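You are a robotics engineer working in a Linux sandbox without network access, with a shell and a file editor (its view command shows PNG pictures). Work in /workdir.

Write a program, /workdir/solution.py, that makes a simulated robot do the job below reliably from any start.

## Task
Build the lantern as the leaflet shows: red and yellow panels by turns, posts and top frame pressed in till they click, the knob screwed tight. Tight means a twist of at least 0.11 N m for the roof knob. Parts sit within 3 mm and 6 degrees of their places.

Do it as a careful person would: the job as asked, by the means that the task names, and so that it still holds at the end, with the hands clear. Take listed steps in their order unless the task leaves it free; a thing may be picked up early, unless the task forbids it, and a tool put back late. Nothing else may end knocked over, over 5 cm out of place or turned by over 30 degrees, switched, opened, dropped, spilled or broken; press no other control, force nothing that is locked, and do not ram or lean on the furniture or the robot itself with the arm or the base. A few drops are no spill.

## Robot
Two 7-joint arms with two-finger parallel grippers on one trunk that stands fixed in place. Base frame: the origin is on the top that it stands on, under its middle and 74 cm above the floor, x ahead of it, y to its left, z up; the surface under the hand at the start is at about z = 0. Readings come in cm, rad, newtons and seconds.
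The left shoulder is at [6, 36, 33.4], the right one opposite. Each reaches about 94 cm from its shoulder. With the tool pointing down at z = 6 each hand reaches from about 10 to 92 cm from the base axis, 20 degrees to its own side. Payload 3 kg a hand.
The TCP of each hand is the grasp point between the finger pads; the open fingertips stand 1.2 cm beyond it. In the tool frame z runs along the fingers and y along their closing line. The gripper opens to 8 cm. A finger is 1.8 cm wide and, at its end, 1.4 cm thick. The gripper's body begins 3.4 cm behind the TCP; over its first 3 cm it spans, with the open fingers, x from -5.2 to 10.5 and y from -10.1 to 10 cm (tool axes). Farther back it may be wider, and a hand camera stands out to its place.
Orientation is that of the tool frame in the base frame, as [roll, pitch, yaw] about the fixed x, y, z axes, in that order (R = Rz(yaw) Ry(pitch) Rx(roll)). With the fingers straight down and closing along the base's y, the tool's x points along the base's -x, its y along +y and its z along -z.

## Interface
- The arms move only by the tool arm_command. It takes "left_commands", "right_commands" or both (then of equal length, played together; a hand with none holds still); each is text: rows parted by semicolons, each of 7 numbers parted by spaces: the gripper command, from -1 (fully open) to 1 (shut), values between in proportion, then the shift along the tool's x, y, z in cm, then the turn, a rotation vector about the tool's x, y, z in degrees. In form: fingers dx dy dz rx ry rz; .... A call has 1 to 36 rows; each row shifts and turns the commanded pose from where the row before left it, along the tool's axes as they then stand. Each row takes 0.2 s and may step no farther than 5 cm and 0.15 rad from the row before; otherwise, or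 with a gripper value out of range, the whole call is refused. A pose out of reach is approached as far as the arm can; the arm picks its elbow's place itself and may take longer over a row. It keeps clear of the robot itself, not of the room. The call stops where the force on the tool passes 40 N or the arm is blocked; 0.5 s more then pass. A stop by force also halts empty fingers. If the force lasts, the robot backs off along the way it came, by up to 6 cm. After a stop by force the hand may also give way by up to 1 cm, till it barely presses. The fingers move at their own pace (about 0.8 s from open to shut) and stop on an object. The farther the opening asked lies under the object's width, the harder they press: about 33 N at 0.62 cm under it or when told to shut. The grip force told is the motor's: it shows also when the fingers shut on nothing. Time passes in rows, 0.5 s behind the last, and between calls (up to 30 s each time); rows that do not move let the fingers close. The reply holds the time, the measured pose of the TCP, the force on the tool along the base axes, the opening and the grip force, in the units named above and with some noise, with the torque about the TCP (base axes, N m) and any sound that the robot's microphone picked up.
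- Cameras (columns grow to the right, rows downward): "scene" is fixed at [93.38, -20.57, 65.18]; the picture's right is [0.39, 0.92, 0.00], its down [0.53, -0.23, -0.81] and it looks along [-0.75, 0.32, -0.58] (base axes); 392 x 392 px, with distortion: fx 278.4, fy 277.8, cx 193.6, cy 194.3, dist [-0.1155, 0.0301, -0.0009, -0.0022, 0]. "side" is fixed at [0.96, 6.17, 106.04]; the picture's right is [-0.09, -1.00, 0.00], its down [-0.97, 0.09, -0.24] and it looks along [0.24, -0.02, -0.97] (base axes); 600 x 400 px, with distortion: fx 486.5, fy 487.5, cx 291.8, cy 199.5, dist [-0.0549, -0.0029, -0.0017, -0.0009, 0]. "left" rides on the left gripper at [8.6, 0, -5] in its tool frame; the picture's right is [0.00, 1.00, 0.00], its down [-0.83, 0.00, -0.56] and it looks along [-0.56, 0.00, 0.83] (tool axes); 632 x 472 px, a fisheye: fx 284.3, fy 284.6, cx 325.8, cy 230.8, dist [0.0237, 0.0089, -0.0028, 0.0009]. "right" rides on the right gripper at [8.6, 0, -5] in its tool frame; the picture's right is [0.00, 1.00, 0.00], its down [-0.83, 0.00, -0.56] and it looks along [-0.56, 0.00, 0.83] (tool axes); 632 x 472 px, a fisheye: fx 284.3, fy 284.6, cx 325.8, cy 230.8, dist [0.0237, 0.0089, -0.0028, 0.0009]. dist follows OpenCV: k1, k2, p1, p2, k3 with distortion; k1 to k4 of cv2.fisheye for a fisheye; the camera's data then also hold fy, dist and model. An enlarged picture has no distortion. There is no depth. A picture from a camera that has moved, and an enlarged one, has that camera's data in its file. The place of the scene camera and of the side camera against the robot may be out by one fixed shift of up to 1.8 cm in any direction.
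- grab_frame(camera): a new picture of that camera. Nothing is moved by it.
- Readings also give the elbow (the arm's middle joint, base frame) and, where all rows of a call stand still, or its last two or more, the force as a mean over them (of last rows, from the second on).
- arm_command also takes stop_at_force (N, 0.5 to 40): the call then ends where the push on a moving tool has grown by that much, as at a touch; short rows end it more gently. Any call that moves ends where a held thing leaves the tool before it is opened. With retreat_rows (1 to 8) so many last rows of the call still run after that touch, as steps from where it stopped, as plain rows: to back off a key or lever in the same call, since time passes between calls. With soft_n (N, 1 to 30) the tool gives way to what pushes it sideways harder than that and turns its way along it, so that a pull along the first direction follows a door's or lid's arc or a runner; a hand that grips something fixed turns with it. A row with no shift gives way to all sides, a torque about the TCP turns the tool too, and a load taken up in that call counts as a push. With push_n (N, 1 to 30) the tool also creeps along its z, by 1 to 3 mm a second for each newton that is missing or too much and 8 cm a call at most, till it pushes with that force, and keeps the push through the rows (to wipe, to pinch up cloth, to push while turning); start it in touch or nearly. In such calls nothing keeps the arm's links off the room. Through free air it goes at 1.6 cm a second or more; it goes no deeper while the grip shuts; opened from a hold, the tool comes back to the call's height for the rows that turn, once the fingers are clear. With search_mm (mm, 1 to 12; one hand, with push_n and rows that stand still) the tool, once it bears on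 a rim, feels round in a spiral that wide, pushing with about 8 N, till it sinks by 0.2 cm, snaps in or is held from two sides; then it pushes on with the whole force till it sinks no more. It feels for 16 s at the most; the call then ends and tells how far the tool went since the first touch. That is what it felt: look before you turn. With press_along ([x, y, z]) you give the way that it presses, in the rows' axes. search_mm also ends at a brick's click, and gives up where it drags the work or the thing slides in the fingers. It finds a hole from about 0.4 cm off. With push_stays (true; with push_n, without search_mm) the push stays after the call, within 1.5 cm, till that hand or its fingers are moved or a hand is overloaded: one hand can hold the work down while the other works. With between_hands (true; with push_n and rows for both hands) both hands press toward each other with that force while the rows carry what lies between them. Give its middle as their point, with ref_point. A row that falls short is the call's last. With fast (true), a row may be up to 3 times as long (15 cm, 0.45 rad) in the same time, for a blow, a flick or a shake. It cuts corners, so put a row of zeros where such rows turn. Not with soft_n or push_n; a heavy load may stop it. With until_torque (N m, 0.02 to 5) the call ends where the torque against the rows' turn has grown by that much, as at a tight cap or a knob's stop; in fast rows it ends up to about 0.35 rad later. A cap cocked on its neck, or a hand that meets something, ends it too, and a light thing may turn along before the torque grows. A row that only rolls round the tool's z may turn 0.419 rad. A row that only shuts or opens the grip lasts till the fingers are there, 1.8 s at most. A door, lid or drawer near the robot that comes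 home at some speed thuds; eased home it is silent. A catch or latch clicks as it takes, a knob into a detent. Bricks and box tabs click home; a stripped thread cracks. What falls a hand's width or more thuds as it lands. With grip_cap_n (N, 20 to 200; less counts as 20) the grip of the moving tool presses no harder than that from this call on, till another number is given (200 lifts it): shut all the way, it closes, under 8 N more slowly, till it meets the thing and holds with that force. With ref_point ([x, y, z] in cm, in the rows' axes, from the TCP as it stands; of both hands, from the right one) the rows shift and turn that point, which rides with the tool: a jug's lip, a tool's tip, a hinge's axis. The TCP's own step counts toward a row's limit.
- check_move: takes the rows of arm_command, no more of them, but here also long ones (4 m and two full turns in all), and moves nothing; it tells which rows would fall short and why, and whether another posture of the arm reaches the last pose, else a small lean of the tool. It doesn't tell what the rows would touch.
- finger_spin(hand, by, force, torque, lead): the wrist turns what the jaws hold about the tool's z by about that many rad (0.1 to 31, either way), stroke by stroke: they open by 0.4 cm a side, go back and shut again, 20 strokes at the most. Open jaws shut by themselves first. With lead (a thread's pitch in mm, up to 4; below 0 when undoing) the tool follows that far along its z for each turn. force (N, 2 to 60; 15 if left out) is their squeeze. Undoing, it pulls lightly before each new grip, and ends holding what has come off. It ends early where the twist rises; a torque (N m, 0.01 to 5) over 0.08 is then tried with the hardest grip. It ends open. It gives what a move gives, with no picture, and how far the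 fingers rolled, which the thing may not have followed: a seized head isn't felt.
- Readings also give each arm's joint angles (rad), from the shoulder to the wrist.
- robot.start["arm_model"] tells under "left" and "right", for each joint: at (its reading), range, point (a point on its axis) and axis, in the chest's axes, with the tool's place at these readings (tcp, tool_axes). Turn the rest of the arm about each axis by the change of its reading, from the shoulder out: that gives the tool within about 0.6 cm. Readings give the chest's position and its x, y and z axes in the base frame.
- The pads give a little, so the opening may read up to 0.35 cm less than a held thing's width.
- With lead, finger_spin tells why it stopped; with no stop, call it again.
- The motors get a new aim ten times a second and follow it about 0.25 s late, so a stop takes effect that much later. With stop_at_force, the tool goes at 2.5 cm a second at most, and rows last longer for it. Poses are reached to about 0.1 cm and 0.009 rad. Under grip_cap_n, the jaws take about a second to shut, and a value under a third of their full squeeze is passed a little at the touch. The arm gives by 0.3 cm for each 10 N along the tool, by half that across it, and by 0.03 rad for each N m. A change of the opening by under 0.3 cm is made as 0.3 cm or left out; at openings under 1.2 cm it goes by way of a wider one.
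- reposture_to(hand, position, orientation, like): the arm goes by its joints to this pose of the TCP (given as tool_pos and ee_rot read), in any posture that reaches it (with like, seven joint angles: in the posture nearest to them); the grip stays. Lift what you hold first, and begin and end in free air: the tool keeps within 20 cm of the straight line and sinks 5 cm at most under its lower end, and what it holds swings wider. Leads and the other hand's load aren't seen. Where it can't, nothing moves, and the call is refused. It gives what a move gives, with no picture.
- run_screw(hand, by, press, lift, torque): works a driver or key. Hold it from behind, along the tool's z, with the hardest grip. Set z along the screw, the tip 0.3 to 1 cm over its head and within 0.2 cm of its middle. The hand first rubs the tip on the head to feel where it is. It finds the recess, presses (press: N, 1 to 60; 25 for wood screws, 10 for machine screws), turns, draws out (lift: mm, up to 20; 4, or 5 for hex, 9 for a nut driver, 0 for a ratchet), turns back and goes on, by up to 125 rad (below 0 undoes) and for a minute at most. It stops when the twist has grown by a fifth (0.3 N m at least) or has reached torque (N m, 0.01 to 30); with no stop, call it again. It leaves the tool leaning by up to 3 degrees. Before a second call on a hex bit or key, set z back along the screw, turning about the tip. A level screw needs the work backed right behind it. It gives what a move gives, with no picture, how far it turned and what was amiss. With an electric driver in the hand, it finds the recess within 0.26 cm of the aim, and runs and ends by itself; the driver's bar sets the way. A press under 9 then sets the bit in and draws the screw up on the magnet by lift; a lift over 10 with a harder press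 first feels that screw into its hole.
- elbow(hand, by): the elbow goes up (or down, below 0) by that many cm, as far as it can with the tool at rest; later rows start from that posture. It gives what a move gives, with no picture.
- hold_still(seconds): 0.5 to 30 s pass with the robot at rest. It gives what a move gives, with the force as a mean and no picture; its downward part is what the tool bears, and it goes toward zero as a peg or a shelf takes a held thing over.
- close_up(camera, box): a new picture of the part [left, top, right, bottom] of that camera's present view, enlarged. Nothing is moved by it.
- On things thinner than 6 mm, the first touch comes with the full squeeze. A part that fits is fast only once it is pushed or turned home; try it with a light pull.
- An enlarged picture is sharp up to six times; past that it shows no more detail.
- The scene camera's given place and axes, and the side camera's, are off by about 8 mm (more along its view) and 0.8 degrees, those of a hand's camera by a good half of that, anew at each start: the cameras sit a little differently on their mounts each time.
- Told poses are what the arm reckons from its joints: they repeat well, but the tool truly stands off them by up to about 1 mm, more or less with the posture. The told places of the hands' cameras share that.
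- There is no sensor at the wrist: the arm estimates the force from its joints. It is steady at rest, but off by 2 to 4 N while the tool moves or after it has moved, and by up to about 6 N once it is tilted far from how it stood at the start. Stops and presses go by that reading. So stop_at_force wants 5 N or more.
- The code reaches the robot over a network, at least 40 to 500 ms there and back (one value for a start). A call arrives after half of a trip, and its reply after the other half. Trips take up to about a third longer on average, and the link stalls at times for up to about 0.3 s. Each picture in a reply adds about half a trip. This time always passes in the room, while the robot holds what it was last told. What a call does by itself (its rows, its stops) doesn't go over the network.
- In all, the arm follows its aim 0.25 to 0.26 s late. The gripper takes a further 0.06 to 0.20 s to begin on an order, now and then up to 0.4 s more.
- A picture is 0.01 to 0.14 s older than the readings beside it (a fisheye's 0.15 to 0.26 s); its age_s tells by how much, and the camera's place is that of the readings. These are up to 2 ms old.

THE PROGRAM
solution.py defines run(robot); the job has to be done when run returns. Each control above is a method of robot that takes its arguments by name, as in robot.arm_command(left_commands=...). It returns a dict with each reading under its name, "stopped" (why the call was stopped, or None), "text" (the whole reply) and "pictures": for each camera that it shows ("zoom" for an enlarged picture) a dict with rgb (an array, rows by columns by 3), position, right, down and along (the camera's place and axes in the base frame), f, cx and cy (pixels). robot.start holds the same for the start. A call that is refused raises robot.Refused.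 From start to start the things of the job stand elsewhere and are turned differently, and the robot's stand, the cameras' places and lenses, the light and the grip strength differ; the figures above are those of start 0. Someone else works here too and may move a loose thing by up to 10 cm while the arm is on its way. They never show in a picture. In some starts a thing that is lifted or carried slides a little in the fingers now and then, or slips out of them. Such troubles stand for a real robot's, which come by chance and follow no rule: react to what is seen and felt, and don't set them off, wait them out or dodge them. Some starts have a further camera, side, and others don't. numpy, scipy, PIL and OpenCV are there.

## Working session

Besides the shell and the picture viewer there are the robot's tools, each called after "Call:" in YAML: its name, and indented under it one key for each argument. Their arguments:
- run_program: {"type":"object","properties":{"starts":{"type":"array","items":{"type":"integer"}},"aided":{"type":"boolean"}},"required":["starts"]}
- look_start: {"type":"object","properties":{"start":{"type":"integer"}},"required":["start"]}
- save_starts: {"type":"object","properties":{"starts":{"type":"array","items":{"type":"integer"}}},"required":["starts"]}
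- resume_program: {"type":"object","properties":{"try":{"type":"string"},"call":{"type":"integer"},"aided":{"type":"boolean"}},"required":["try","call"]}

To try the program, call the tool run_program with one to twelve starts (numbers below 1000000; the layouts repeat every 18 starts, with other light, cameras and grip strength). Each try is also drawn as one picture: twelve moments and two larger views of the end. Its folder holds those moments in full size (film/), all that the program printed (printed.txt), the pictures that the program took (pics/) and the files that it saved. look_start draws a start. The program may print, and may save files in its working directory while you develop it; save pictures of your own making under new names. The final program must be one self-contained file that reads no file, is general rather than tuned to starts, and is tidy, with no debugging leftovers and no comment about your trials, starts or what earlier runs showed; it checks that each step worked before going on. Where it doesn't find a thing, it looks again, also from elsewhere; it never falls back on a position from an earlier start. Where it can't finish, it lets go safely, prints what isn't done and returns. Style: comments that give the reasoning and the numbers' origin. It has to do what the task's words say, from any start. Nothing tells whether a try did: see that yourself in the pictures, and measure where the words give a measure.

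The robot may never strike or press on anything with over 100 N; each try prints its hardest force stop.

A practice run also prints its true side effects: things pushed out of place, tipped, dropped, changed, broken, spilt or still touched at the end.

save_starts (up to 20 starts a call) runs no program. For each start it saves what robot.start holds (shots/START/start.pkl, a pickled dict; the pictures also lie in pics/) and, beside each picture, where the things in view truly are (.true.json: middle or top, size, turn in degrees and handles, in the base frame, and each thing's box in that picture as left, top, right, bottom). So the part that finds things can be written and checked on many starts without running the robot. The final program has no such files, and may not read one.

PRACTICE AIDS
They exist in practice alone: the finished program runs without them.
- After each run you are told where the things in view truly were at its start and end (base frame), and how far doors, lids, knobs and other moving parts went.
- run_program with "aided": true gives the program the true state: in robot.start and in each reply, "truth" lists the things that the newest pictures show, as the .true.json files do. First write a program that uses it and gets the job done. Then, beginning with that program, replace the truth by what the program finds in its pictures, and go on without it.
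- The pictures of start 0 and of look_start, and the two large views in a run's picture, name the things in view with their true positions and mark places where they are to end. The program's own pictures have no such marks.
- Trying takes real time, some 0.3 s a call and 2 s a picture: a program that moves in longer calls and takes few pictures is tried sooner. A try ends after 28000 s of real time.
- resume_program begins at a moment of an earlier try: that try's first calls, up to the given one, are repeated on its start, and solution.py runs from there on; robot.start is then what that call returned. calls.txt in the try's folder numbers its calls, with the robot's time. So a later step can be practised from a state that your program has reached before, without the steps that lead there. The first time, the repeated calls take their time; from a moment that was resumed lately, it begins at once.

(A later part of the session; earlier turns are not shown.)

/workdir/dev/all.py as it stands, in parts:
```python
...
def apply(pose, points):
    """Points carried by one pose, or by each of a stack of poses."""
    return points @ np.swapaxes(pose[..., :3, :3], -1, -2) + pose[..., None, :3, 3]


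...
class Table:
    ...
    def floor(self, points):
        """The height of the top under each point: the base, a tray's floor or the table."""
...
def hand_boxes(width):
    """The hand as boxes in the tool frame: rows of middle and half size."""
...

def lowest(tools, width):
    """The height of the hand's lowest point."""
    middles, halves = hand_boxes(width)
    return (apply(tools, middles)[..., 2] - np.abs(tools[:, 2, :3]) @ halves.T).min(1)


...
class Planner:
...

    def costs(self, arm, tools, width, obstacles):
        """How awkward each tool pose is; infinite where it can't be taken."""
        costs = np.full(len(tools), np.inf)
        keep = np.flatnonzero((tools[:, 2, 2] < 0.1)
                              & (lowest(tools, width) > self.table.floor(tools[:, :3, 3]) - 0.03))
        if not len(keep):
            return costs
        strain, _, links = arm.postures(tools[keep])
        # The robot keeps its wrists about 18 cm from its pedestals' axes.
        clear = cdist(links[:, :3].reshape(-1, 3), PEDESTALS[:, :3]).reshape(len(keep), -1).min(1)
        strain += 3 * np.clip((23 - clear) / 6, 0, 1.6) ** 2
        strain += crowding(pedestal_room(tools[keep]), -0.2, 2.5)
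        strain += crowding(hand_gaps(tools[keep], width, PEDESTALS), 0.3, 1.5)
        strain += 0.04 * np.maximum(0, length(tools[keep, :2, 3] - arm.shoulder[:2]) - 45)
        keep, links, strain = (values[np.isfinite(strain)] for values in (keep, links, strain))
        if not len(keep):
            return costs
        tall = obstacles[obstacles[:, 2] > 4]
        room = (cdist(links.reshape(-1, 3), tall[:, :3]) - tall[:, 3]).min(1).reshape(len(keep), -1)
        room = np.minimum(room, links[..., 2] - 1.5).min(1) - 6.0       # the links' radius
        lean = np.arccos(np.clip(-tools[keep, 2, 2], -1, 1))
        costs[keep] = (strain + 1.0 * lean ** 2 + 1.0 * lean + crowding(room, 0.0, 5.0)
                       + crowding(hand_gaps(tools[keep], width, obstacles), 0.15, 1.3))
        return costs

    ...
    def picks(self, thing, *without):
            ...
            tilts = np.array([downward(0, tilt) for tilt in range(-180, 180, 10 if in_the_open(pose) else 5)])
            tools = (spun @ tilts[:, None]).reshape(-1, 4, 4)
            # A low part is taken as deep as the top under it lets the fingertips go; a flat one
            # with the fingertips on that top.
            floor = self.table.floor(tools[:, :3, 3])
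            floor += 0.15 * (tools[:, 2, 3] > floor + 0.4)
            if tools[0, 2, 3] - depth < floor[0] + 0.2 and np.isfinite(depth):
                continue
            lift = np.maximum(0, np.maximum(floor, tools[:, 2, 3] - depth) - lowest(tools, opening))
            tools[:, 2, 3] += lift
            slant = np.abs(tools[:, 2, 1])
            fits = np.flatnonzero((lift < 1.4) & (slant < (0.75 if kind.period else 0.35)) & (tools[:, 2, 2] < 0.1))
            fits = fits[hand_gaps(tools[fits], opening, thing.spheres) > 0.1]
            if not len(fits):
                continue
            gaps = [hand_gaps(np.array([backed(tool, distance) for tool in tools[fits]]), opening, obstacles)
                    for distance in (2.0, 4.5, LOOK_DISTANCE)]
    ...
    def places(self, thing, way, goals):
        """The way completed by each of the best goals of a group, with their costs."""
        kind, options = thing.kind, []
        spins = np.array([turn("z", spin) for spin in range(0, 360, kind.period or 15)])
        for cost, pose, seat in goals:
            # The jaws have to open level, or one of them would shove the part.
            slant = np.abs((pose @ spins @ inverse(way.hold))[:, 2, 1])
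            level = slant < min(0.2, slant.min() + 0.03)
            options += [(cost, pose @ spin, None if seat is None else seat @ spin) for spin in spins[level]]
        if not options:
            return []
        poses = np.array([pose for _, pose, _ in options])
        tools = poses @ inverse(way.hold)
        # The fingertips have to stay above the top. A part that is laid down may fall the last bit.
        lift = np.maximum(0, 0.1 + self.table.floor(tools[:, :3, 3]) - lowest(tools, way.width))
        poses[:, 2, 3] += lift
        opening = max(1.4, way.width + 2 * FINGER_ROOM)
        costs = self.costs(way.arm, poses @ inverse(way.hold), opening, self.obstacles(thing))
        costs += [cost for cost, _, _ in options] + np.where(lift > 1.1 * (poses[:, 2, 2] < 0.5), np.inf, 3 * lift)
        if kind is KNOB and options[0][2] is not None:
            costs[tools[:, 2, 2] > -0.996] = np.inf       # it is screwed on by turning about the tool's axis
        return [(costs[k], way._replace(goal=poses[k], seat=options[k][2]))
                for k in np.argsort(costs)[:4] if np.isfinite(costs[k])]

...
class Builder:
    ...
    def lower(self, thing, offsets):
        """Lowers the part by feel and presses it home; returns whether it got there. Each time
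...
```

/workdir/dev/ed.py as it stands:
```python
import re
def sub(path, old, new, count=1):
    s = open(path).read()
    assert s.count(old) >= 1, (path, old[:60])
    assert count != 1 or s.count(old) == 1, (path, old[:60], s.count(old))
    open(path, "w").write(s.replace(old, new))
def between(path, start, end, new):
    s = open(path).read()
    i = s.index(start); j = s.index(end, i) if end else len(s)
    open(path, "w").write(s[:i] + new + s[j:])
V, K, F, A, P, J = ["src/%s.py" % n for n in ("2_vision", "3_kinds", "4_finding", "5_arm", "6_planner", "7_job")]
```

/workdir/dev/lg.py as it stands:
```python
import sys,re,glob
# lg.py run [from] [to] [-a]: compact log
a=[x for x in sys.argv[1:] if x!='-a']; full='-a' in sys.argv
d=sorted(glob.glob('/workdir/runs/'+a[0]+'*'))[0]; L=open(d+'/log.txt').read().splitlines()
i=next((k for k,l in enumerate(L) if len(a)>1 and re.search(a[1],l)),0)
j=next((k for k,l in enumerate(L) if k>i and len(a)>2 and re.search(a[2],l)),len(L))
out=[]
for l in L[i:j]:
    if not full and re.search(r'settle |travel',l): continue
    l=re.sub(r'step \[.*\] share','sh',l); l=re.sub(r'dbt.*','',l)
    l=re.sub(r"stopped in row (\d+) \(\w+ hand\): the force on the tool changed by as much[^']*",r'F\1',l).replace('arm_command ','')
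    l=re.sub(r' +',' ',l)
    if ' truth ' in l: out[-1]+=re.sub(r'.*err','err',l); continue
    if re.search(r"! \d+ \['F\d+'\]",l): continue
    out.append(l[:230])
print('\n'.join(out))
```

```bash
cd /workdir; cat src/2_vision.py; cat dev/cp.py; cat /tmp/k.py; cat dev/rf.py
```

```text
# ------------------------------------------------------------------------------------------------
# Pictures, and fitting a part's edges to them
# ------------------------------------------------------------------------------------------------

class View:
    """One picture of a hand camera, whole (fisheye) or enlarged (pinhole)."""

    def __init__(self, picture, mount):
        self.picture = picture
        # The blur takes out the grain; the offset keeps colour ratios sane in black places.
        self.rgb = cv2.GaussianBlur(picture["rgb"].astype(np.float32), (0, 0), 1.0) + 4
        axes = np.array([picture["right"], picture["down"], picture["along"]]).T
        self.told = shift(*picture["position"])
        self.told[:3, :3] = Rotation.from_matrix(axes).as_matrix()
        self.blockers = NO_BALLS        # parts of the robot that stand in the picture
        self.palm = np.zeros(3)         # the normal of the plane through the eye behind which the palm hides all
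        self.remount(mount)

    def remount(self, mount):
        """`mount` is the step from the told to the true camera pose, in the camera's own axes."""
        self.pose = self.told @ nudged(np.eye(4), mount)
        self.eye = self.pose[:3, 3]

    def pixels(self, local):
        """Where points given in the camera's frame show in the picture."""
        p = self.picture
        if p.get("model") == "fisheye":
            off_axis = np.hypot(local[..., 0], local[..., 1]) + 1e-9
            theta = np.arctan2(off_axis, local[..., 2])
            scale = theta * np.polyval([*p["dist"][::-1], 1], theta ** 2) / off_axis
        else:
            scale = 1 / np.maximum(local[..., 2], 1e-3)
        return np.stack([p["cx"] + p["f"] * local[..., 0] * scale,
                         p["cy"] + p.get("fy", p["f"]) * local[..., 1] * scale], -1)

    def project(self, points):
        return self.pixels((points - self.eye) @ self.pose[:3, :3])

    def inside(self, pixels, border=4):
        size = np.array(self.rgb.shape[1::-1])
        return np.all((pixels > border) & (pixels < size - border), axis=-1)

    def sees(self, points, spheres):
        """Which points are hidden neither by the robot nor by the spheres."""
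        return ((points - self.eye) @ self.palm >= 0) & ~hidden(self.eye, points, np.vstack([spheres, self.blockers]))

    def usable(self, pixels):
        """Leaves out a whole picture's black corners and the palm, which fills it from row 410 on."""
        if self.picture.get("model") != "fisheye":
            return self.inside(pixels)
        centre = self.picture["cx"], self.picture["cy"]
        return self.inside(pixels) & (length(pixels - centre) < 300) & (pixels[..., 1] < 410)


def sample(image, pixels):
    """Interpolated values at a 2-D array of pixels. OpenCV takes at most 32767 rows at a time."""
    return np.concatenate([cv2.remap(image, part, None, cv2.INTER_LINEAR, borderMode=cv2.BORDER_REPLICATE)
                           for part in np.array_split(pixels.astype(np.float32), 1 + len(pixels) // 30000)])


def hidden(eye, points, spheres):
    """Which points lie behind one of the spheres, as seen from the eye."""
    rays, centres = points - eye, spheres[:, :3] - eye
    along = unit(rays) @ centres.T
    missed_by = (centres ** 2).sum(1) - along ** 2
    in_front = (along > 0) & (along < length(rays)[:, None] - spheres[:, 3])
    return (in_front & (missed_by < spheres[:, 3] ** 2)).any(1)


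# Points on a model's edges, the edge's direction there, the way across it, and the weights of
# red, green and blue whose sum rises that way.
Edges = namedtuple("Edges", "points along across contrast")

# Weights for the contrasts that occur. Each uses the colour that the inner side lacks the most.
OFF_GOLD = (-0.5, -0.5, 1.0)
OFF_RED = (-1.0, 1.0, 0.0)          # also off the red-brown wood
OFF_WARM = (-1.0, 0.0, 1.0)
OFF_DARK = (0.4, 0.4, 0.2)
OFF_DARK_RIM = (-0.3, 0.7, 0.3)
ONTO_RED = (1.0, -1.0, 0.0)


def edges(points, along, across, contrast):
    return Edges(points, *(np.broadcast_to(np.asarray(v, float), points.shape)
                           for v in (along, across, contrast)))


def joined(parts):
    return Edges(*(np.vstack(column) for column in zip(*parts)))


def chosen(parts, keep):
    return Edges(*(column[keep] for column in parts))


def moved_edges(pose, parts):
    axes = pose[:3, :3].T
    return Edges(apply(pose, parts.points), parts.along @ axes, parts.across @ axes, parts.contrast)


def ring(radius, height, contrast, count=16):
    out = circle(1, 0, count)
    return edges(circle(radius, height, count), np.cross(UP, out), out, contrast)


def line(start, end, across, contrast, count=8):
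    start, end = np.array(start, float), np.array(end, float)
    return edges(np.linspace(start, end, count), unit(end - start), across, contrast)


def sixfold(*parts):
    return joined([moved_edges(turn("z", 60 * k), part) for k in range(6) for part in parts])


def silhouette(profile, eye, contrast, hexagon=False):
    """The outline of a turned solid, or of a hexagonal one with corners on its x axis, as seen from
    the eye. The profile lists (radius, height) from the bottom up."""
    radii, heights = np.array(profile, float).T
    if hexagon:
        parts = [sixfold(line([0.95 * r, 0.0866 * r, h], [0.55 * r, 0.7794 * r, h], UP, contrast))
                 for r, h in profile]
    else:
        parts = [ring(r, h, contrast, int(np.clip(24 * r, 12, 60))) for r, h in profile if r > 0.1]
        for (r0, h0), (r1, h1) in zip(profile, profile[1:]):
            # A cone's two outline generators are where a plane through the eye touches it.
            cosine = (r0 + (r1 - r0) * (eye[2] - h0) / (h1 - h0)) / (length(eye[:2]) + 1e-9)
            for side in (-1, 1) if abs(cosine) < 1 and h1 - h0 > 0.2 else ():
                around = heading(eye) + side * np.degrees(np.arccos(cosine))
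                low, high = circle(r0, h0, 1, around)[0], circle(r1, h1, 1, around)[0]
                parts.append(line(0.9 * low + 0.1 * high, 0.1 * low + 0.9 * high, UP, contrast,
                                  int(np.clip(3 * (h1 - h0), 3, 24))))
    points, along, _, weights = joined(parts)
    sight = unit(points - eye)
    across = unit(np.cross(along, sight))
    depths = np.sinh(np.linspace(-6, 6, 161)) * 0.05      # dense near the edge, out to 10 cm

    def strikes(side):
        ray = (points + side * across)[:, None] + sight[:, None] * depths[:, None]
        radius = length(ray[..., :2])
        if hexagon:
            radius = (ray @ circle(1 / 0.866, 0, 6, 30).T).max(-1)
        return (radius < np.interp(ray[..., 2], heights, radii, left=-1, right=-1)).any(1)

    # A candidate is on the outline if a ray just to one side strikes the solid and the other misses.
    ahead, behind = strikes(0.03), strikes(-0.03)
    return chosen(Edges(points, along, across * np.where(ahead, -1, 1)[:, None], weights), ahead != behind)


# step: the fitted parameters; doubt: their standard deviations; share: the part of the visible
# model edges that the pictures confirm; count: how many edge points do so.
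Fit = namedtuple("Fit", "step doubt share count")

EDGE_MIN = 0.06         # the least relative colour change that counts as an edge; grain gives 0.02
EDGE_NOISE = 3.0        # px; well above the scatter, as model errors are shared by many points


def edge_responses(view, pixels, normals, contrast, reach, signed):
    """How strongly each edge shows at offsets of -reach ... reach px along its normal."""
    offsets = np.arange(-reach - 1.5, reach + 1.51, 0.5)
    track = pixels[:, None] + offsets[:, None] * normals[:, None]
    beside = (normals[:, ::-1] * [-1, 1])[:, None]
    colours = sum(sample(view.rgb, track + k * beside) for k in (-2, 0, 2))
    # Dividing by the local mean makes the response independent of the light, while a step in it
    # stays symmetric, so that its middle is the edge.
    mean = cv2.blur(colours, (25, 1), borderType=cv2.BORDER_REPLICATE)[:, 3:-3]
    change = ((colours[:, 6:] - colours[:, :-6]) / mean * contrast[:, None]).sum(2)
    return change if signed else np.abs(change)


def best_basin(votes, slopes):
    """The parameters, in sigmas, that put the most edge points on their votes. A population narrows
    in from coarse to fine; half of its steps slide a single edge far while the others stay put."""
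    count, rows, centre = slopes.shape[1], np.arange(len(votes)), votes.shape[1] // 2
    slides = unit(slopes @ inverse(np.eye(count) + slopes.T @ slopes))
    elite = np.zeros((1, count))
    for scatter in 1.3 * 0.6 ** np.arange(12):
        slack = 2 * int(max(1.0, 0.3 * scatter * np.median(length(slopes)))) + 1
        widened = cv2.blur(cv2.dilate(votes, np.ones((1, slack))), (slack, 1))
        steps = np.vstack([scatter * RANDOM.normal(size=(600, count)),
                           1.3 * RANDOM.normal(size=(600, 1)) * RANDOM.choice(slides, 600)])
        tries = np.vstack([elite, RANDOM.choice(elite, len(steps)) + steps])
        columns = np.clip(np.rint(2 * tries @ slopes.T).astype(int) + centre, 0, 2 * centre)
        elite = tries[np.argsort(0.004 * (tries ** 2).sum(1) - widened[rows, columns].mean(1))[:20]]
    return elite[0]


def fit_edges(kind, views, placing, sigma, spheres=NO_BALLS):
    """Fits the parameters of `placing(step, view)`, the kind's pose in the view's camera frame.

    `sigma` tells how far each parameter may be off. A random search over that range finds the
    basin, so that no edge is taken for its neighbour; Gauss-Newton rounds then finish."""
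    count = len(sigma)

    def measure(scaled, reach):
        """Per edge point: its responses, and how far (px) one sigma of each parameter moves it."""
        responses, slopes = [], []
        for view in views:
            local = placing(scaled * sigma, view)
            model = kind.outline(inverse(local)[:3, 3])
            seen = view.inside(view.pixels(apply(local, model.points)))
            seen &= view.sees(apply(view.pose @ local, model.points), spheres)
            if not seen.any():
                continue
            points, along, across, contrast = chosen(model, seen)
            pixels, ahead, outside = (view.pixels(apply(local, points + 0.01 * d))
                                      for d in (0, along, across))
            normals = unit((ahead - pixels)[:, ::-1] * [1, -1])
            normals *= np.sign(((outside - pixels) * normals).sum(1))[:, None]
            probes = np.array([placing((scaled + 0.01 * e) * sigma, view) for e in np.eye(count)])
            slopes.append(((view.pixels(apply(probes, points)) - pixels) * normals).sum(2).T / 0.01)
            responses.append(edge_responses(view, pixels, normals, contrast, reach, kind.signed))
        return (np.vstack(responses), np.vstack(slopes)) if slopes else (None, None)

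    scaled, reach = np.zeros(count), 90
    failure = Fit(scaled, sigma, 0.0, 0)
    responses, slopes = measure(scaled, reach)
    if responses is None:
        return failure
    scaled = best_basin(np.clip(responses / (4 * EDGE_MIN) - 0.2, 0, 1).astype(np.float32), slopes)
    for reach in (8, 5, 4, 3):
        responses, slopes = measure(scaled, reach)
        if responses is None:
            return failure
        offsets = np.arange(-reach, reach + 0.1, 0.5)
        peak = 1 + np.argmax((responses * np.exp(-0.5 * (offsets / reach) ** 2))[:, 1:-1], 1)
        before, top, after = (responses[np.arange(len(peak)), peak + k] for k in (-1, 0, 1))
        found = offsets[peak] + 0.5 * np.clip((before - after) / (2 * (before - 2 * top + after) - 1e-9), -1, 1)
        change = np.zeros(count)
        for _ in range(6):
            error = found - slopes @ change
            weight = (top > EDGE_MIN) / (1 + (error / (0.25 * reach)) ** 2) / EDGE_NOISE ** 2
            normal = slopes.T @ (weight[:, None] * slopes) + np.eye(count)
            change = np.linalg.solve(normal, slopes.T @ (weight * found) - scaled)
        scaled = scaled + change
    good = (top > EDGE_MIN) & (np.abs(error) < 1.5)
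    return Fit(scaled * sigma, np.sqrt(np.diag(inverse(normal))) * sigma, good.mean(), int(good.sum()))


def fit_pose(kind, pose, views, sigma, spheres=NO_BALLS, frame=None):
    """The kind's pose near the given one that fits the views best, and the fit itself.

    `sigma` holds for the frame, by default a level one at the part's foot and turned with it. An
    arm's true place is off by up to 0.1 cm with its posture, so each further view may shift by that."""
    if frame is None:
        frame = shift(*pose[:3, 3]) @ turn("z", heading(pose[:3, 0]))
    within = inverse(frame) @ pose

    def stepped(step):
        return frame @ nudged(np.eye(4), step[:6]) @ within

    def placing(step, view):
        shifts = np.r_[0, 0, 0, step[6:]].reshape(-1, 3)
        return inverse(view.pose) @ shift(*shifts[views.index(view)]) @ stepped(step)

    fit = fit_edges(kind, views, placing, np.r_[sigma, np.full(3 * len(views) - 3, 0.1)], spheres)
    return stepped(fit.step), fit
exec(open('/workdir/dev/t1.py').read())
import glob
K={k.name:k for k in (TRAY,LEAFLET,BASE,HOLDER,CANDLE,POST,RED,YELLOW,FRAME,ROOF,KNOB)}
class R: start=pickle.load(open('/workdir/shots/0/start.pkl','rb'))
def restore(run,call):
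    cp=pickle.load(open('/workdir/runs/%s/cp%04d.pkl'%(run,call),'rb'))
    b=Builder(R()); t=b.table; b.link.readings.update(cp['readings'])
    k=dict(K); k['lantern']=Lantern(tuple((K[n],np.array(p)) for n,p in cp['parts']))
    for n,p,known,sd in cp['things']:
        t.things.append(Thing(k[n],np.array(p),known)); t.things[-1].set_down=sd
    t.lantern=t.of(k['lantern'])[0]; t.stands={K[n]:list(np.array(v)) for n,v in cp['stands'].items()}; t.stands[YELLOW]=t.stands[RED]
    t.racks=balls(np.vstack([*apply(np.array(t.stands[POST]),UP[None]),*apply(np.array(t.stands[RED]),lattice(range(-2,3),[0],[1]))]),0.7)
    for arm,(m,c,f,busy) in zip(b.arms,cp['arms']): arm.mount,arm.table,arm.fingers=np.array(m),np.array(c),f
    return b
exec(open('/workdir/dev/cp.py').read())
b=restore('056_start185',628); t=b.table; p=b.planner
k=t.of(KNOB)[0]
k.pose=shift(19.9,-36.05,1.28)@turn('z',49+180)@turn('y',90); k.known=True
print(describe(k.pose), k.middle)
for x in t.things: print(x.kind.name, describe(x.pose))
t0=time.time(); P=sorted(p.picks(k),key=lambda o:o[0]); print(len(P),time.time()-t0)
for c,w in P[:25]: print(round(c,1),w.arm.name,describe(w.tool),w.width,w.opening, 'room',pedestal_room(w.tool[None]))
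exec(open('/workdir/dev/t1.py').read())
KINDS={k.name:k for k in (BASE,HOLDER,CANDLE,POST,RED,YELLOW,FRAME,ROOF,KNOB)}
def rdir(r): return glob.glob('/workdir/runs/%03d_*'%r)[0] if isinstance(r,int) else glob.glob('/workdir/runs/'+r)[0]
def lf(r,n):
    d=rdir(r); f=pickle.load(open(f'{d}/fit{n:03d}.pkl','rb'))
    pics=[p for p in sorted(glob.glob(d+'/pics/*.png'),key=lambda p:int(os.path.basename(p).split('_')[0])) if not os.path.basename(p).startswith('000')]
    vs=[]
    for w in f['views']:
        v=View(dict(w['meta'],rgb=cv2.imread(pics[w['number']-1])[...,::-1].copy()),np.zeros(6)); v.pose=w['pose']; v.eye=v.pose[:3,3]; v.blockers=w['blockers']; v.truth=w['truth']; v.tool=w['tool']; vs.append(v)
    f['vs']=vs; return f
def resid(kind,pose,v,spheres=NO_BALLS,reach=8):
    "per point: local point, residual in cm (outward +), strength"
    m=kind.outline(apply(inverse(pose),v.eye[None])[0]); P=apply(pose,m.points)
    ok=v.inside(v.project(P))&~hidden(v.eye,P,np.vstack([spheres,v.blockers])); m=chosen(m,ok)
    px,ah,ou=(v.project(apply(pose,m.points+.01*d)) for d in (0,m.along,m.across))
    n=unit((ah-px)[:,::-1]*[1,-1]); n*=np.sign(((ou-px)*n).sum(1))[:,None]
    r=edge_responses(v,px,n,m.contrast,reach,kind.signed); k=r.argmax(1)
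    sc=v.picture['f']/length(apply(pose,m.points)-v.eye)
    return m.points,(k*.5-reach)/sc,r.max(1),px,n,sc
def show(kind,pose,v,spheres=NO_BALLS,gain=1.3):
    im=np.clip(v.picture['rgb']*gain,0,255).astype(np.uint8); P,e,s,px,n,sc=resid(kind,pose,v,spheres,4)
    for p,ee,ss,k in zip(px,e,s,sc):
        cv2.circle(im,tuple(int(a) for a in p*16),14,(0,255,0) if ss>EDGE_MIN and abs(ee*k)<1.5 else (0,255,255) if ss>EDGE_MIN else (255,0,255),-1,cv2.LINE_AA,4)
    return im
```

```bash
cd /workdir; grep -n "lowest(" src/*.py; cat > /tmp/e.py <<'EOF'
exec(open("dev/ed.py").read())
sub(A,'''def lowest(tools, width):
    """The height of the hand's lowest point."""
    middles, halves = hand_boxes(width)
    return (apply(tools, middles)[..., 2] - np.abs(tools[:, 2, :3]) @ halves.T).min(1)
''','''def low_corners(tools, width):
    """For each tool pose the lowest corner of each of the hand's boxes."""
    middles, halves = hand_boxes(width)
    local = middles - np.sign(tools[:, None, 2, :3]) * halves
    return np.einsum("nij,nkj->nki", tools[:, :3, :3], local) + tools[:, None, :3, 3]
''')
sub(P,'''    def costs(self, arm, tools, width, obstacles):''','''    def lowest(self, tools, width):
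        """The height of the hand's lowest point. A far-leaning hand may have its fingers on the table
        and its body over a tray, so points over a higher top than the TCP count as that much lower."""
        corners = low_corners(tools, width)
        floors = self.table.floor(corners.reshape(-1, 3)).reshape(corners.shape[:2])
        return (corners[..., 2] - np.maximum(0, floors - self.table.floor(tools[:, :3, 3])[:, None])).min(1)

    def costs(self, arm, tools, width, obstacles):''')
sub(P,"& (lowest(tools, width) >","& (self.lowest(tools, width) >")
sub(P,"- depth) - lowest(tools, opening))","- depth) - self.lowest(tools, opening))")
sub(P,"- lowest(tools, way.width))","- self.lowest(tools, way.width))")
EOF
python3 /tmp/e.py; python3 dev/build.py; python3 /tmp/k.py; python3 dev/lg.py 056_start185 2>/dev/null | grep -n "=====" | tail -12
```

```text
src/5_arm.py:64:def lowest(tools, width):
src/6_planner.py:64:                              & (lowest(tools, width) > self.table.floor(tools[:, :3, 3]) - 0.03))
src/6_planner.py:370:            lift = np.maximum(0, np.maximum(floor, tools[:, 2, 3] - depth) - lowest(tools, opening))
src/6_planner.py:475:        lift = np.maximum(0, 0.1 + self.table.floor(tools[:, :3, 3]) - lowest(tools, way.width))
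2781 lines
(19.90 -36.05 1.28 t90.0 h49 y-131) [ 19.085 -36.987   1.28 ]
tray (39.01 17.17 0.00 T0.0 y-0.6)
tray (37.73 -35.28 0.00 T0.0 y-1.2)
leaflet (72.15 -10.07 0.00 T0.0 y-2.1)
lantern (38.47 -10.74 0.01 T0.2 y29.8)
knob (19.90 -36.05 1.28 t90.0 h49 y-131)
27 1.0640017986297607
13.4 left (18.96 -37.63 1.62 t25.0 h-11 y169) 3.8 6.8 room [0.714]
13.9 left (18.96 -37.63 1.59 t20.0 h-11 y169) 3.8 6.8 room [0.303]
14.0 left (18.89 -37.05 2.44 t30.0 h19 y-161) 2.55 5.55 room [-0.085]
14.6 right (18.96 -37.63 1.84 t50.0 h-11 y-11) 3.8 6.8 room [0.273]
15.7 left (18.96 -37.63 1.54 t15.0 h-11 y169) 3.8 6.8 room [-0.12]
16.0 right (18.96 -37.63 2.43 t55.0 h-11 y-11) 3.8 6.8 room [1.244]
16.6 right (18.89 -37.05 2.67 t50.0 h19 y19) 2.55 5.55 room [0.15]
16.9 right (18.89 -37.05 2.64 t51.6 h7 y19) 2.55 5.55 room [1.252]
17.0 right (18.89 -37.05 2.44 t30.0 h19 y-161) 2.55 5.55 room [-0.085]
17.1 left (18.96 -37.63 2.44 t30.0 h-11 y169) 3.8 6.8 room [1.108]
17.3 left (18.96 -37.63 2.45 t25.0 h-11 y169) 3.8 6.8 room [0.714]
17.4 left (18.89 -37.05 2.67 t50.0 h19 y19) 2.55 5.55 room [0.15]
17.5 right (18.89 -37.05 2.66 t46.9 h4 y19) 2.55 5.55 room [0.766]
17.6 right (18.96 -37.63 2.67 t50.0 h-11 y-11) 3.8 6.8 room [0.273]
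17.9 left (18.96 -37.63 2.42 t20.0 h-11 y169) 3.8 6.8 room [0.303]
18.1 right (18.96 -37.63 2.44 t30.0 h-11 y169) 3.8 6.8 room [1.108]
18.4 right (18.80 -37.58 2.44 t30.0 h-26 y154) 3.8 5.9 room [0.354]
18.5 right (18.46 -37.20 2.64 t51.6 h7 y19) 2.55 5.55 room [0.802]
19.0 right (18.89 -37.05 2.68 t42.3 h2 y19) 2.55 5.55 room [-0.015]
19.1 left (18.89 -37.05 2.66 t46.9 h4 y19) 2.55 5.55 room [0.766]
19.4 right (18.46 -37.20 2.66 t46.9 h4 y19) 2.55 5.55 room [0.408]
19.4 left (18.89 -37.05 2.64 t51.6 h7 y19) 2.55 5.55 room [1.252]
19.7 left (18.96 -37.63 2.37 t15.0 h-11 y169) 3.8 6.8 room [-0.12]
19.9 left (18.89 -37.05 2.68 t42.3 h2 y19) 2.55 5.55 room [-0.015]
20.0 right (18.80 -37.58 2.67 t50.0 h-26 y-26) 3.8 5.9 room [0.11]
329:1332 ===== knob (20.55 -30.68 1.92 t67.6 h70 y80) 1267.0 call 868
347:1391 ===== knob (20.50 -30.67 1.89 t67.9 h70 y39) 1311.7 call 909
358:1413 ===== knob (16.64 -34.52 1.88 t68.1 h71 y-98) 1327.1 call 921
375:1453 ===== knob (24.14 -34.60 1.95 t67.2 h70 y-97) 1376.7 call 949
390:1488 ===== knob (17.33 -36.40 1.80 t68.3 h71 y-86) 1408.0 call 975
402:1511 ===== knob (16.67 -34.62 1.99 t66.2 h70 y-132) 1425.5 call 991
417:1554 ===== knob (23.58 -31.75 1.91 t67.9 h71 y79) 1473.8 call 1016
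430:1597 ===== knob (19.49 -41.43 1.89 t68.8 h71 y147) 1513.0 call 1042
442:1615 ===== knob (16.60 -34.53 1.86 t68.9 h71 y-128) 1527.4 call 1056
457:1667 ===== knob (18.52 -35.32 1.94 t67.5 h70 y-129) 1571.5 call 1099
472:1706 ===== knob (20.59 -30.69 1.96 t66.5 h70 y-126) 1609.4 call 1122
483:1735 ===== knob (16.65 -34.51 1.90 t67.8 h71 y40) 1625.6 call 1134
```

```bash
cd /workdir; python3 dev/lg.py 056_start185 2>/dev/null | awk '/===== knob/{f=1} f' | cut -c1-230 | head -150
```

```text
 982 ===== knob (20.38 -35.98 1.28 t90.0 h40 y-140) 964.7 call 628
 983 FIRST 1.5 0 right (29.90 -36.70 8.10 t45.0 h-0 y0)
 990 seek knob (18.74 -38.40 1.28 t90.0 h-97 y83) 0.729
 994 FIRST 3.5 0 right (19.05 -56.35 11.10 t65.0 h-90 y-90)
1003 seek knob (19.97 -35.88 1.28 t90.0 h47 y-133) 0.748
1006 fit#77 knob framed (19.90 -36.05 1.34 t90.0 h49 y-131) sh 0.99 n135 
1006 identify knob (19.90 -36.05 1.34 t90.0 h49 y-131) 0.985 0.941 #77
1025 way? 30.5 left (18.88 -37.05 1.84 t30.0 h19 y-161) -> (33.79 18.00 2.39 t30.0 h-0 y180) False left hand would fall short: row 11, 14 (row 11: the arm would meet the other arm; short by 3.9 cm and 0.0 rad; no clear posture rea
1037 way? 31.6 left (18.95 -37.63 1.62 t25.0 h-11 y169) -> (40.45 39.50 1.52 t5.0 h-30 y-30) False left hand would fall short: row 10, 11, 12, 13, 14 (row 10: the arm would meet the other arm; short by 4.2 cm and 0.0 rad; no clear
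1039 WAY 32.3 right (18.95 -37.63 1.61 t50.0 h-11 y-11) -> (34.48 17.51 2.07 t5.0 h60 y60) False 3.8
1046 fit#78 knob (19.88 -36.05 1.34 t90.0 h49 y-131) sh 0.95 n60 
1054 ! 671 ['stopped in row 2 (right hand): the force on the tool passed its limit at 40 N (the readings are from after the']
1056 gripped knob 2.75 [-0.115 -0. 0.03 ]
1057 SETBACK the knob wasn't caught
1057 ===== knob (17.81 -36.98 1.28 t90.0 h-180 y0) 1010.1 call 673
1060 FIRST 1.5 0 right (29.58 -36.91 8.23 t45.0 h-0 y0)
1064 seek knob (16.09 -36.38 1.28 t90.0 h-175 y5) 0.642
1067 twisted [-0.67 0.194 0.609 2.688 -0.134 1.098 0.091]
1070 UNTWIST right (42.02 -36.70 40.01 t0.1 h88 y-2) [-0.021 -0.63 0.002 2.491 0. 1.281 0.01 ]
1070 FIRST 3.5 0 right (17.45 -55.60 11.19 t65.0 h-90 y-90)
1079 seek knob (18.20 -35.23 1.28 t90.0 h54 y-126) 0.721
1081 fit#79 knob framed (17.99 -35.11 1.33 t89.9 h61 y-119) sh 0.36 n47 
1082 fit#80 knob framed (17.98 -35.11 1.33 t89.9 h61 y-119) sh 0.37 n49 
1082 fit#81 knob framed (18.02 -35.13 1.33 t89.8 h60 y-120) sh 0.34 n46 
1082 fit#82 knob framed (17.94 -35.06 1.31 t90.0 h63 y-117) sh 0.41 n53 
1082 fit#83 knob framed (18.20 -35.37 1.96 t67.1 h50 y61) sh 0.89 n123 
1082 identify knob (18.20 -35.37 1.96 t67.1 h50 y61) 0.891 0.95 #83
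1086 twisted [-0.361 0.049 -0.637 2.351 0.541 1.798 0.37 ]
1089 UNTWIST right (42.03 -55.59 40.01 t0.3 h-42 y-37) [-0.532 -0.463 0.028 2.361 0.014 1.246 0.138]
1106 DRAG 9.7 right (18.53 -35.68 4.25 t60.0 h-0 y0) [13.858 5.74 0. ]
1113 drag touch (18.47 -35.67 4.19 t60.0 h-0 y0) [-0.057 0.005 -0.064] [-2.1 -1.1 1.5]
1118 dragged (29.41 -31.10 2.84 t59.7 h-0 y-0) [10.94 4.57 -1.35] [-2.2 0.5 1.8]
1120 ===== knob (23.67 -33.09 1.96 t67.1 h50 y61) 1061.6 call 718
1120 FIRST 1.5 0 right (31.99 -39.11 8.22 t45.0 h-30 y-30)
1127 seek knob (15.99 -35.67 1.28 t90.0 h172 y-8) 0.652
1130 FIRST 3.5 0 right (17.62 -20.97 17.02 t45.0 h90 y90)
1139 seek knob (18.81 -35.56 1.28 t90.0 h33 y-147) 0.677
1141 fit#84 knob framed (18.62 -34.90 1.34 t89.9 h46 y-134) sh 0.91 n130 
1141 identify knob (18.62 -34.90 1.34 t89.9 h46 y-134) 0.909 0.94 #84
1147 twisted [ 0.126 -0.384 0.7 2.623 -0.319 1.389 -0.695]
1150 UNTWIST right (42.01 -20.93 39.98 t0.2 h8 y30) [ 0.387 -0.527 0.007 2.416 0.005 1.257 -0.131]
1156 DRAG 9.9 right (18.91 -35.21 3.87 t60.0 h-0 y0) [13.858 5.74 0. ]
1164 drag touch (18.92 -35.19 3.92 t60.0 h0 y0) [0.006 0.022 0.049] [-1.2 0.1 2.8]
1168 dragged (26.54 -32.11 2.83 t59.7 h-0 y-0) [ 7.62 3.08 -1.09] [-1. 0.8 2.3]
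1169 ===== knob (22.43 -33.36 1.34 t89.9 h46 y-134) 1104.3 call 748
1170 FIRST 1.5 0 right (32.01 -34.19 8.10 t45.0 h-0 y0)
1175 seek knob (15.74 -36.15 1.28 t90.0 h-180 y0) 0.645
1178 FIRST 3.2 0 right (22.73 -45.23 8.22 t45.0 h-60 y-60)
1184 seek knob (15.89 -36.11 1.28 t90.0 h-178 y2) 0.61
1187 fit#85 knob framed (18.02 -35.19 1.29 t90.0 h59 y-121) sh 0.50 n68 
1187 fit#86 knob framed (18.02 -35.19 1.29 t90.0 h59 y-121) sh 0.50 n69 
1187 fit#87 knob framed (18.05 -35.21 1.30 t89.9 h57 y-123) sh 0.50 n69 
1187 fit#88 knob framed (18.08 -35.23 1.30 t89.9 h56 y-124) sh 0.53 n73 
1187 fit#89 knob framed (18.18 -35.47 1.89 t66.4 h47 y44) sh 0.97 n117 
1187 identify knob (18.18 -35.47 1.89 t66.4 h47 y44) 0.967 0.952 #89
1188 in the way None None
1188 ===== knob (18.18 -35.47 1.89 t66.4 h47 y44) 1117.2 call 760
1191 FIRST 1.7 0 right (27.78 -36.24 8.03 t45.0 h-0 y0)
1195 seek knob (16.81 -37.72 1.28 t90.0 h-103 y77) 0.679
1199 FIRST 3.5 0 right (17.48 -55.65 11.22 t65.0 h-90 y-90)
1206 seek knob (18.21 -35.31 1.28 t90.0 h53 y-127) 0.723
1208 fit#90 knob framed (18.02 -35.20 1.32 t89.9 h59 y-121) sh 0.40 n53 
1208 fit#91 knob framed (18.01 -35.19 1.32 t89.9 h60 y-120) sh 0.41 n54 
1209 fit#92 knob framed (18.05 -35.22 1.32 t89.8 h58 y-122) sh 0.40 n52 
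1209 fit#93 knob framed (18.21 -35.45 1.94 t67.4 h48 y-167) sh 0.91 n128 
1209 identify knob (18.21 -35.45 1.94 t67.4 h48 y-167) 0.914 0.919 #93
1211 twisted [-0.258 0.052 -0.742 2.349 0.543 1.801 0.37 ]
1213 UNTWIST right (41.96 -55.52 39.97 t0.2 h-9 y-37) [-0.529 -0.464 0.028 2.365 0.012 1.244 0.136]
1214 DRAG 9.8 right (18.53 -35.75 4.26 t60.0 h-0 y0) [15. 0. 0.]
1220 drag touch (18.54 -35.79 4.18 t59.9 h-0 y-0) [ 0.006 -0.037 -0.079] [ 0. -0.1 3.7]
1225 dragged (30.43 -35.81 2.83 t59.7 h-0 y-0) [11.89 -0.02 -1.35] [-0.3 0.8 1.7]
1226 ===== knob (24.16 -35.46 1.94 t67.4 h48 y-167) 1165.9 call 789
1226 FIRST 1.5 0 right (33.80 -36.25 8.17 t45.0 h-0 y0)
1230 seek knob (17.14 -36.13 1.28 t90.0 h-54 y126) 0.666
1232 FIRST 3.3 0 right (23.82 -22.62 17.25 t45.0 h60 y60)
1237 seek knob (16.53 -34.55 1.28 t90.0 h81 y-99) 0.609
1239 fit#94 knob framed (16.71 -34.49 1.31 t90.0 h67 y-113) sh 0.35 n49 
1240 fit#95 knob framed (16.66 -34.47 1.31 t89.9 h69 y-111) sh 0.33 n46 
1240 fit#96 knob framed (16.59 -34.57 1.82 t67.0 h70 y96) sh 0.90 n113 
1240 identify knob (16.59 -34.57 1.82 t67.0 h70 y96) 0.897 0.839 #96
1243 DRAG 12.1 right (17.04 -34.94 4.16 t60.0 h-0 y0) [13.858 5.74 0. ]
1247 ! 808 ["right hand out of reach, approached as far as the arm can: row 2 (row 2: the arm would meet the robot's body; "]
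1247 drag touch (17.74 -34.92 6.86 t59.9 h-0 y-0) [0.7 0.023 2.705] [-0.5 -0.2 1.6]
1251 dragged (31.52 -29.17 5.07 t59.9 h-0 y-0) [13.78 5.75 -1.79] [-0.8 -1.5 -0.2]
1252 ===== knob (23.48 -31.69 1.82 t67.0 h70 y96) 1198.8 call 810
1253 FIRST 1.5 0 right (32.24 -37.97 8.27 t45.0 h-30 y-30)
1258 seek knob (16.96 -36.21 1.28 t90.0 h-54 y126) 0.71
1260 FIRST 3.5 0 right (16.49 -20.59 17.29 t45.0 h90 y90)
1267 seek knob (16.80 -34.41 1.28 t90.0 h78 y-102) 0.653
1270 fit#97 knob framed (16.56 -34.37 1.34 t89.9 h76 y-104) sh 0.38 n53 
1271 fit#98 knob framed (16.78 -34.47 1.33 t90.0 h67 y-113) sh 0.34 n47 
1271 fit#99 knob framed (16.85 -34.55 1.35 t89.9 h61 y-119) sh 0.34 n50 
1271 fit#100 knob framed (16.65 -34.52 1.88 t68.0 h71 y-106) sh 0.87 n107 
1271 identify knob (16.65 -34.52 1.88 t68.0 h71 y-106) 0.87 0.869 #100
1272 in the way None None
1272 ===== knob (16.65 -34.52 1.88 t68.0 h71 y-106) 1214.1 call 822
1274 twisted [ 0.171 -0.363 0.661 2.613 -0.33 1.4 -0.674]
1277 UNTWIST right (42.01 -20.54 39.98 t0.1 h-138 y31) [ 0.394 -0.525 0.009 2.414 0.005 1.25 -0.134]
1277 FIRST 1.8 0 right (26.78 -35.54 8.33 t45.0 h-0 y0)
1282 seek knob (15.64 -36.97 1.28 t90.0 h-114 y66) 0.691
1288 FIRST 3.5 0 right (16.30 -55.06 11.22 t65.0 h-90 y-90)
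1294 seek knob (17.17 -34.63 1.28 t90.0 h68 y-112) 0.621
1297 fit#101 knob framed (16.52 -34.40 1.31 t89.9 h77 y-103) sh 0.43 n56 
1297 fit#102 knob framed (16.52 -34.40 1.31 t89.9 h77 y-103) sh 0.43 n56 
1297 fit#103 knob framed (16.51 -34.40 1.31 t90.0 h77 y-103) sh 0.39 n51 
1298 fit#104 knob framed (16.61 -34.43 1.31 t89.9 h73 y-107) sh 0.39 n49 
1298 fit#105 knob framed (16.65 -34.57 1.92 t67.6 h70 y80) sh 0.92 n132 
1298 identify knob (16.65 -34.57 1.92 t67.6 h70 y80) 0.917 0.954 #105
1303 twisted [-0.269 0.035 -0.721 2.365 0.539 1.789 0.377]
1306 UNTWIST right (41.97 -55.12 39.96 t0.3 h-43 y-36) [-0.471 -0.469 -0.014 2.37 -0.007 1.246 0.154]
1320 DRAG 14.5 right (17.10 -34.95 4.24 t60.0 h-0 y0) [7.778 7.778 0. ]
1327 ! 866 ["right hand out of reach, approached as far as the arm can: row 2 (row 2: the arm would meet the robot's body; "]
1327 drag touch (17.72 -35.01 6.97 t60.0 h0 y0) [ 0.619 -0.063 2.728] [-0.9 0.8 0.6]
1330 dragged (25.52 -27.24 5.31 t60.0 h0 y0) [ 7.8 7.77 -1.66] [-1.7 -1.3 0.8]
1332 ===== knob (20.55 -30.68 1.92 t67.6 h70 y80) 1267.0 call 868
1338 ! 870 ['heard: pop']
1339 FIRST 1.6 0 right (29.32 -36.97 8.40 t45.0 h-30 y-30)
1344 seek knob (16.57 -34.74 1.28 t90.0 h83 y-97) 0.683
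1347 FIRST 3.4 0 right (16.41 -20.38 17.32 t45.0 h90 y90)
1354 seek knob (16.79 -34.33 1.28 t90.0 h79 y-101) 0.649
1357 fit#106 knob framed (16.59 -34.38 1.34 t89.9 h74 y-106) sh 0.36 n50 
1357 fit#107 knob framed (16.58 -34.38 1.34 t89.9 h75 y-105) sh 0.40 n56 
1358 fit#108 knob framed (16.68 -34.36 1.30 t90.0 h74 y-106) sh 0.33 n47 
1358 fit#109 knob framed (16.84 -34.51 1.34 t89.9 h61 y-119) sh 0.30 n43 
1359 fit#110 knob framed (16.65 -34.52 1.89 t67.9 h70 y39) sh 0.86 n108 
1359 identify knob (16.65 -34.52 1.89 t67.9 h70 y39) 0.857 0.906 #110
1364 twisted [ 0.202 -0.353 0.639 2.611 -0.34 1.407 -0.658]
1367 UNTWIST right (42.04 -20.33 40.05 t0.1 h-133 y31) [ 0.401 -0.522 0.007 2.41 0.003 1.25 -0.134]
1379 DRAG 12.9 right (17.10 -34.90 4.26 t60.0 h-0 y0) [7.778 7.778 0. ]
1384 ! 907 ["right hand out of reach, approached as far as the arm can: row 2 (row 2: the arm would meet the robot's body; "]
1384 drag touch (17.78 -34.90 6.98 t60.0 h0 y0) [ 0.676 -0.004 2.718] [-2.5 -0.2 0.3]
1388 dragged (25.49 -27.20 5.39 t59.5 h-1 y-0) [ 7.71 7.7 -1.59] [-2.2 -6. 1.9]
1391 ===== knob (20.50 -30.67 1.89 t67.9 h70 y39) 1311.7 call 909
1393 FIRST 1.7 0 right (29.28 -36.96 8.40 t45.0 h-30 y-30)
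1402 seek knob (16.51 -34.74 1.28 t90.0 h85 y-95) 0.664
1404 FIRST 3.5 0 right (16.38 -20.41 17.32 t45.0 h90 y90)
1409 seek knob (16.84 -34.46 1.28 t90.0 h76 y-104) 0.638
1411 fit#111 knob framed (16.64 -34.40 1.34 t89.9 h72 y-108) sh 0.38 n53 
1411 fit#112 knob framed (16.62 -34.39 1.33 t89.9 h73 y-107) sh 0.39 n55 
1412 fit#113 knob framed (16.90 -34.57 1.34 t90.0 h57 y-123) sh 0.33 n46 
1412 fit#114 knob framed (16.64 -34.52 1.88 t68.1 h71 y-98) sh 0.90 n114 
1412 identify knob (16.64 -34.52 1.88 t68.1 h71 y-98) 0.905 0.899 #114
1413 in the way None None
1413 ===== knob (16.64 -34.52 1.88 t68.1 h71 y-98) 1327.1 call 921
1416 FIRST 1.8 0 right (26.80 -35.53 8.38 t45.0 h-0 y0)
1421 seek knob (15.66 -36.96 1.28 t90.0 h-114 y66) 0.677
1424 FIRST 3.5 0 right (16.31 -55.04 11.23 t65.0 h-90 y-90)
1431 seek knob (17.17 -34.58 1.28 t90.0 h69 y-111) 0.62
1434 fit#115 knob framed (16.51 -34.41 1.33 t89.9 h77 y-103) sh 0.42 n55 
1434 fit#116 knob framed (16.52 -34.41 1.33 t90.0 h77 y-103) sh 0.40 n52 
```

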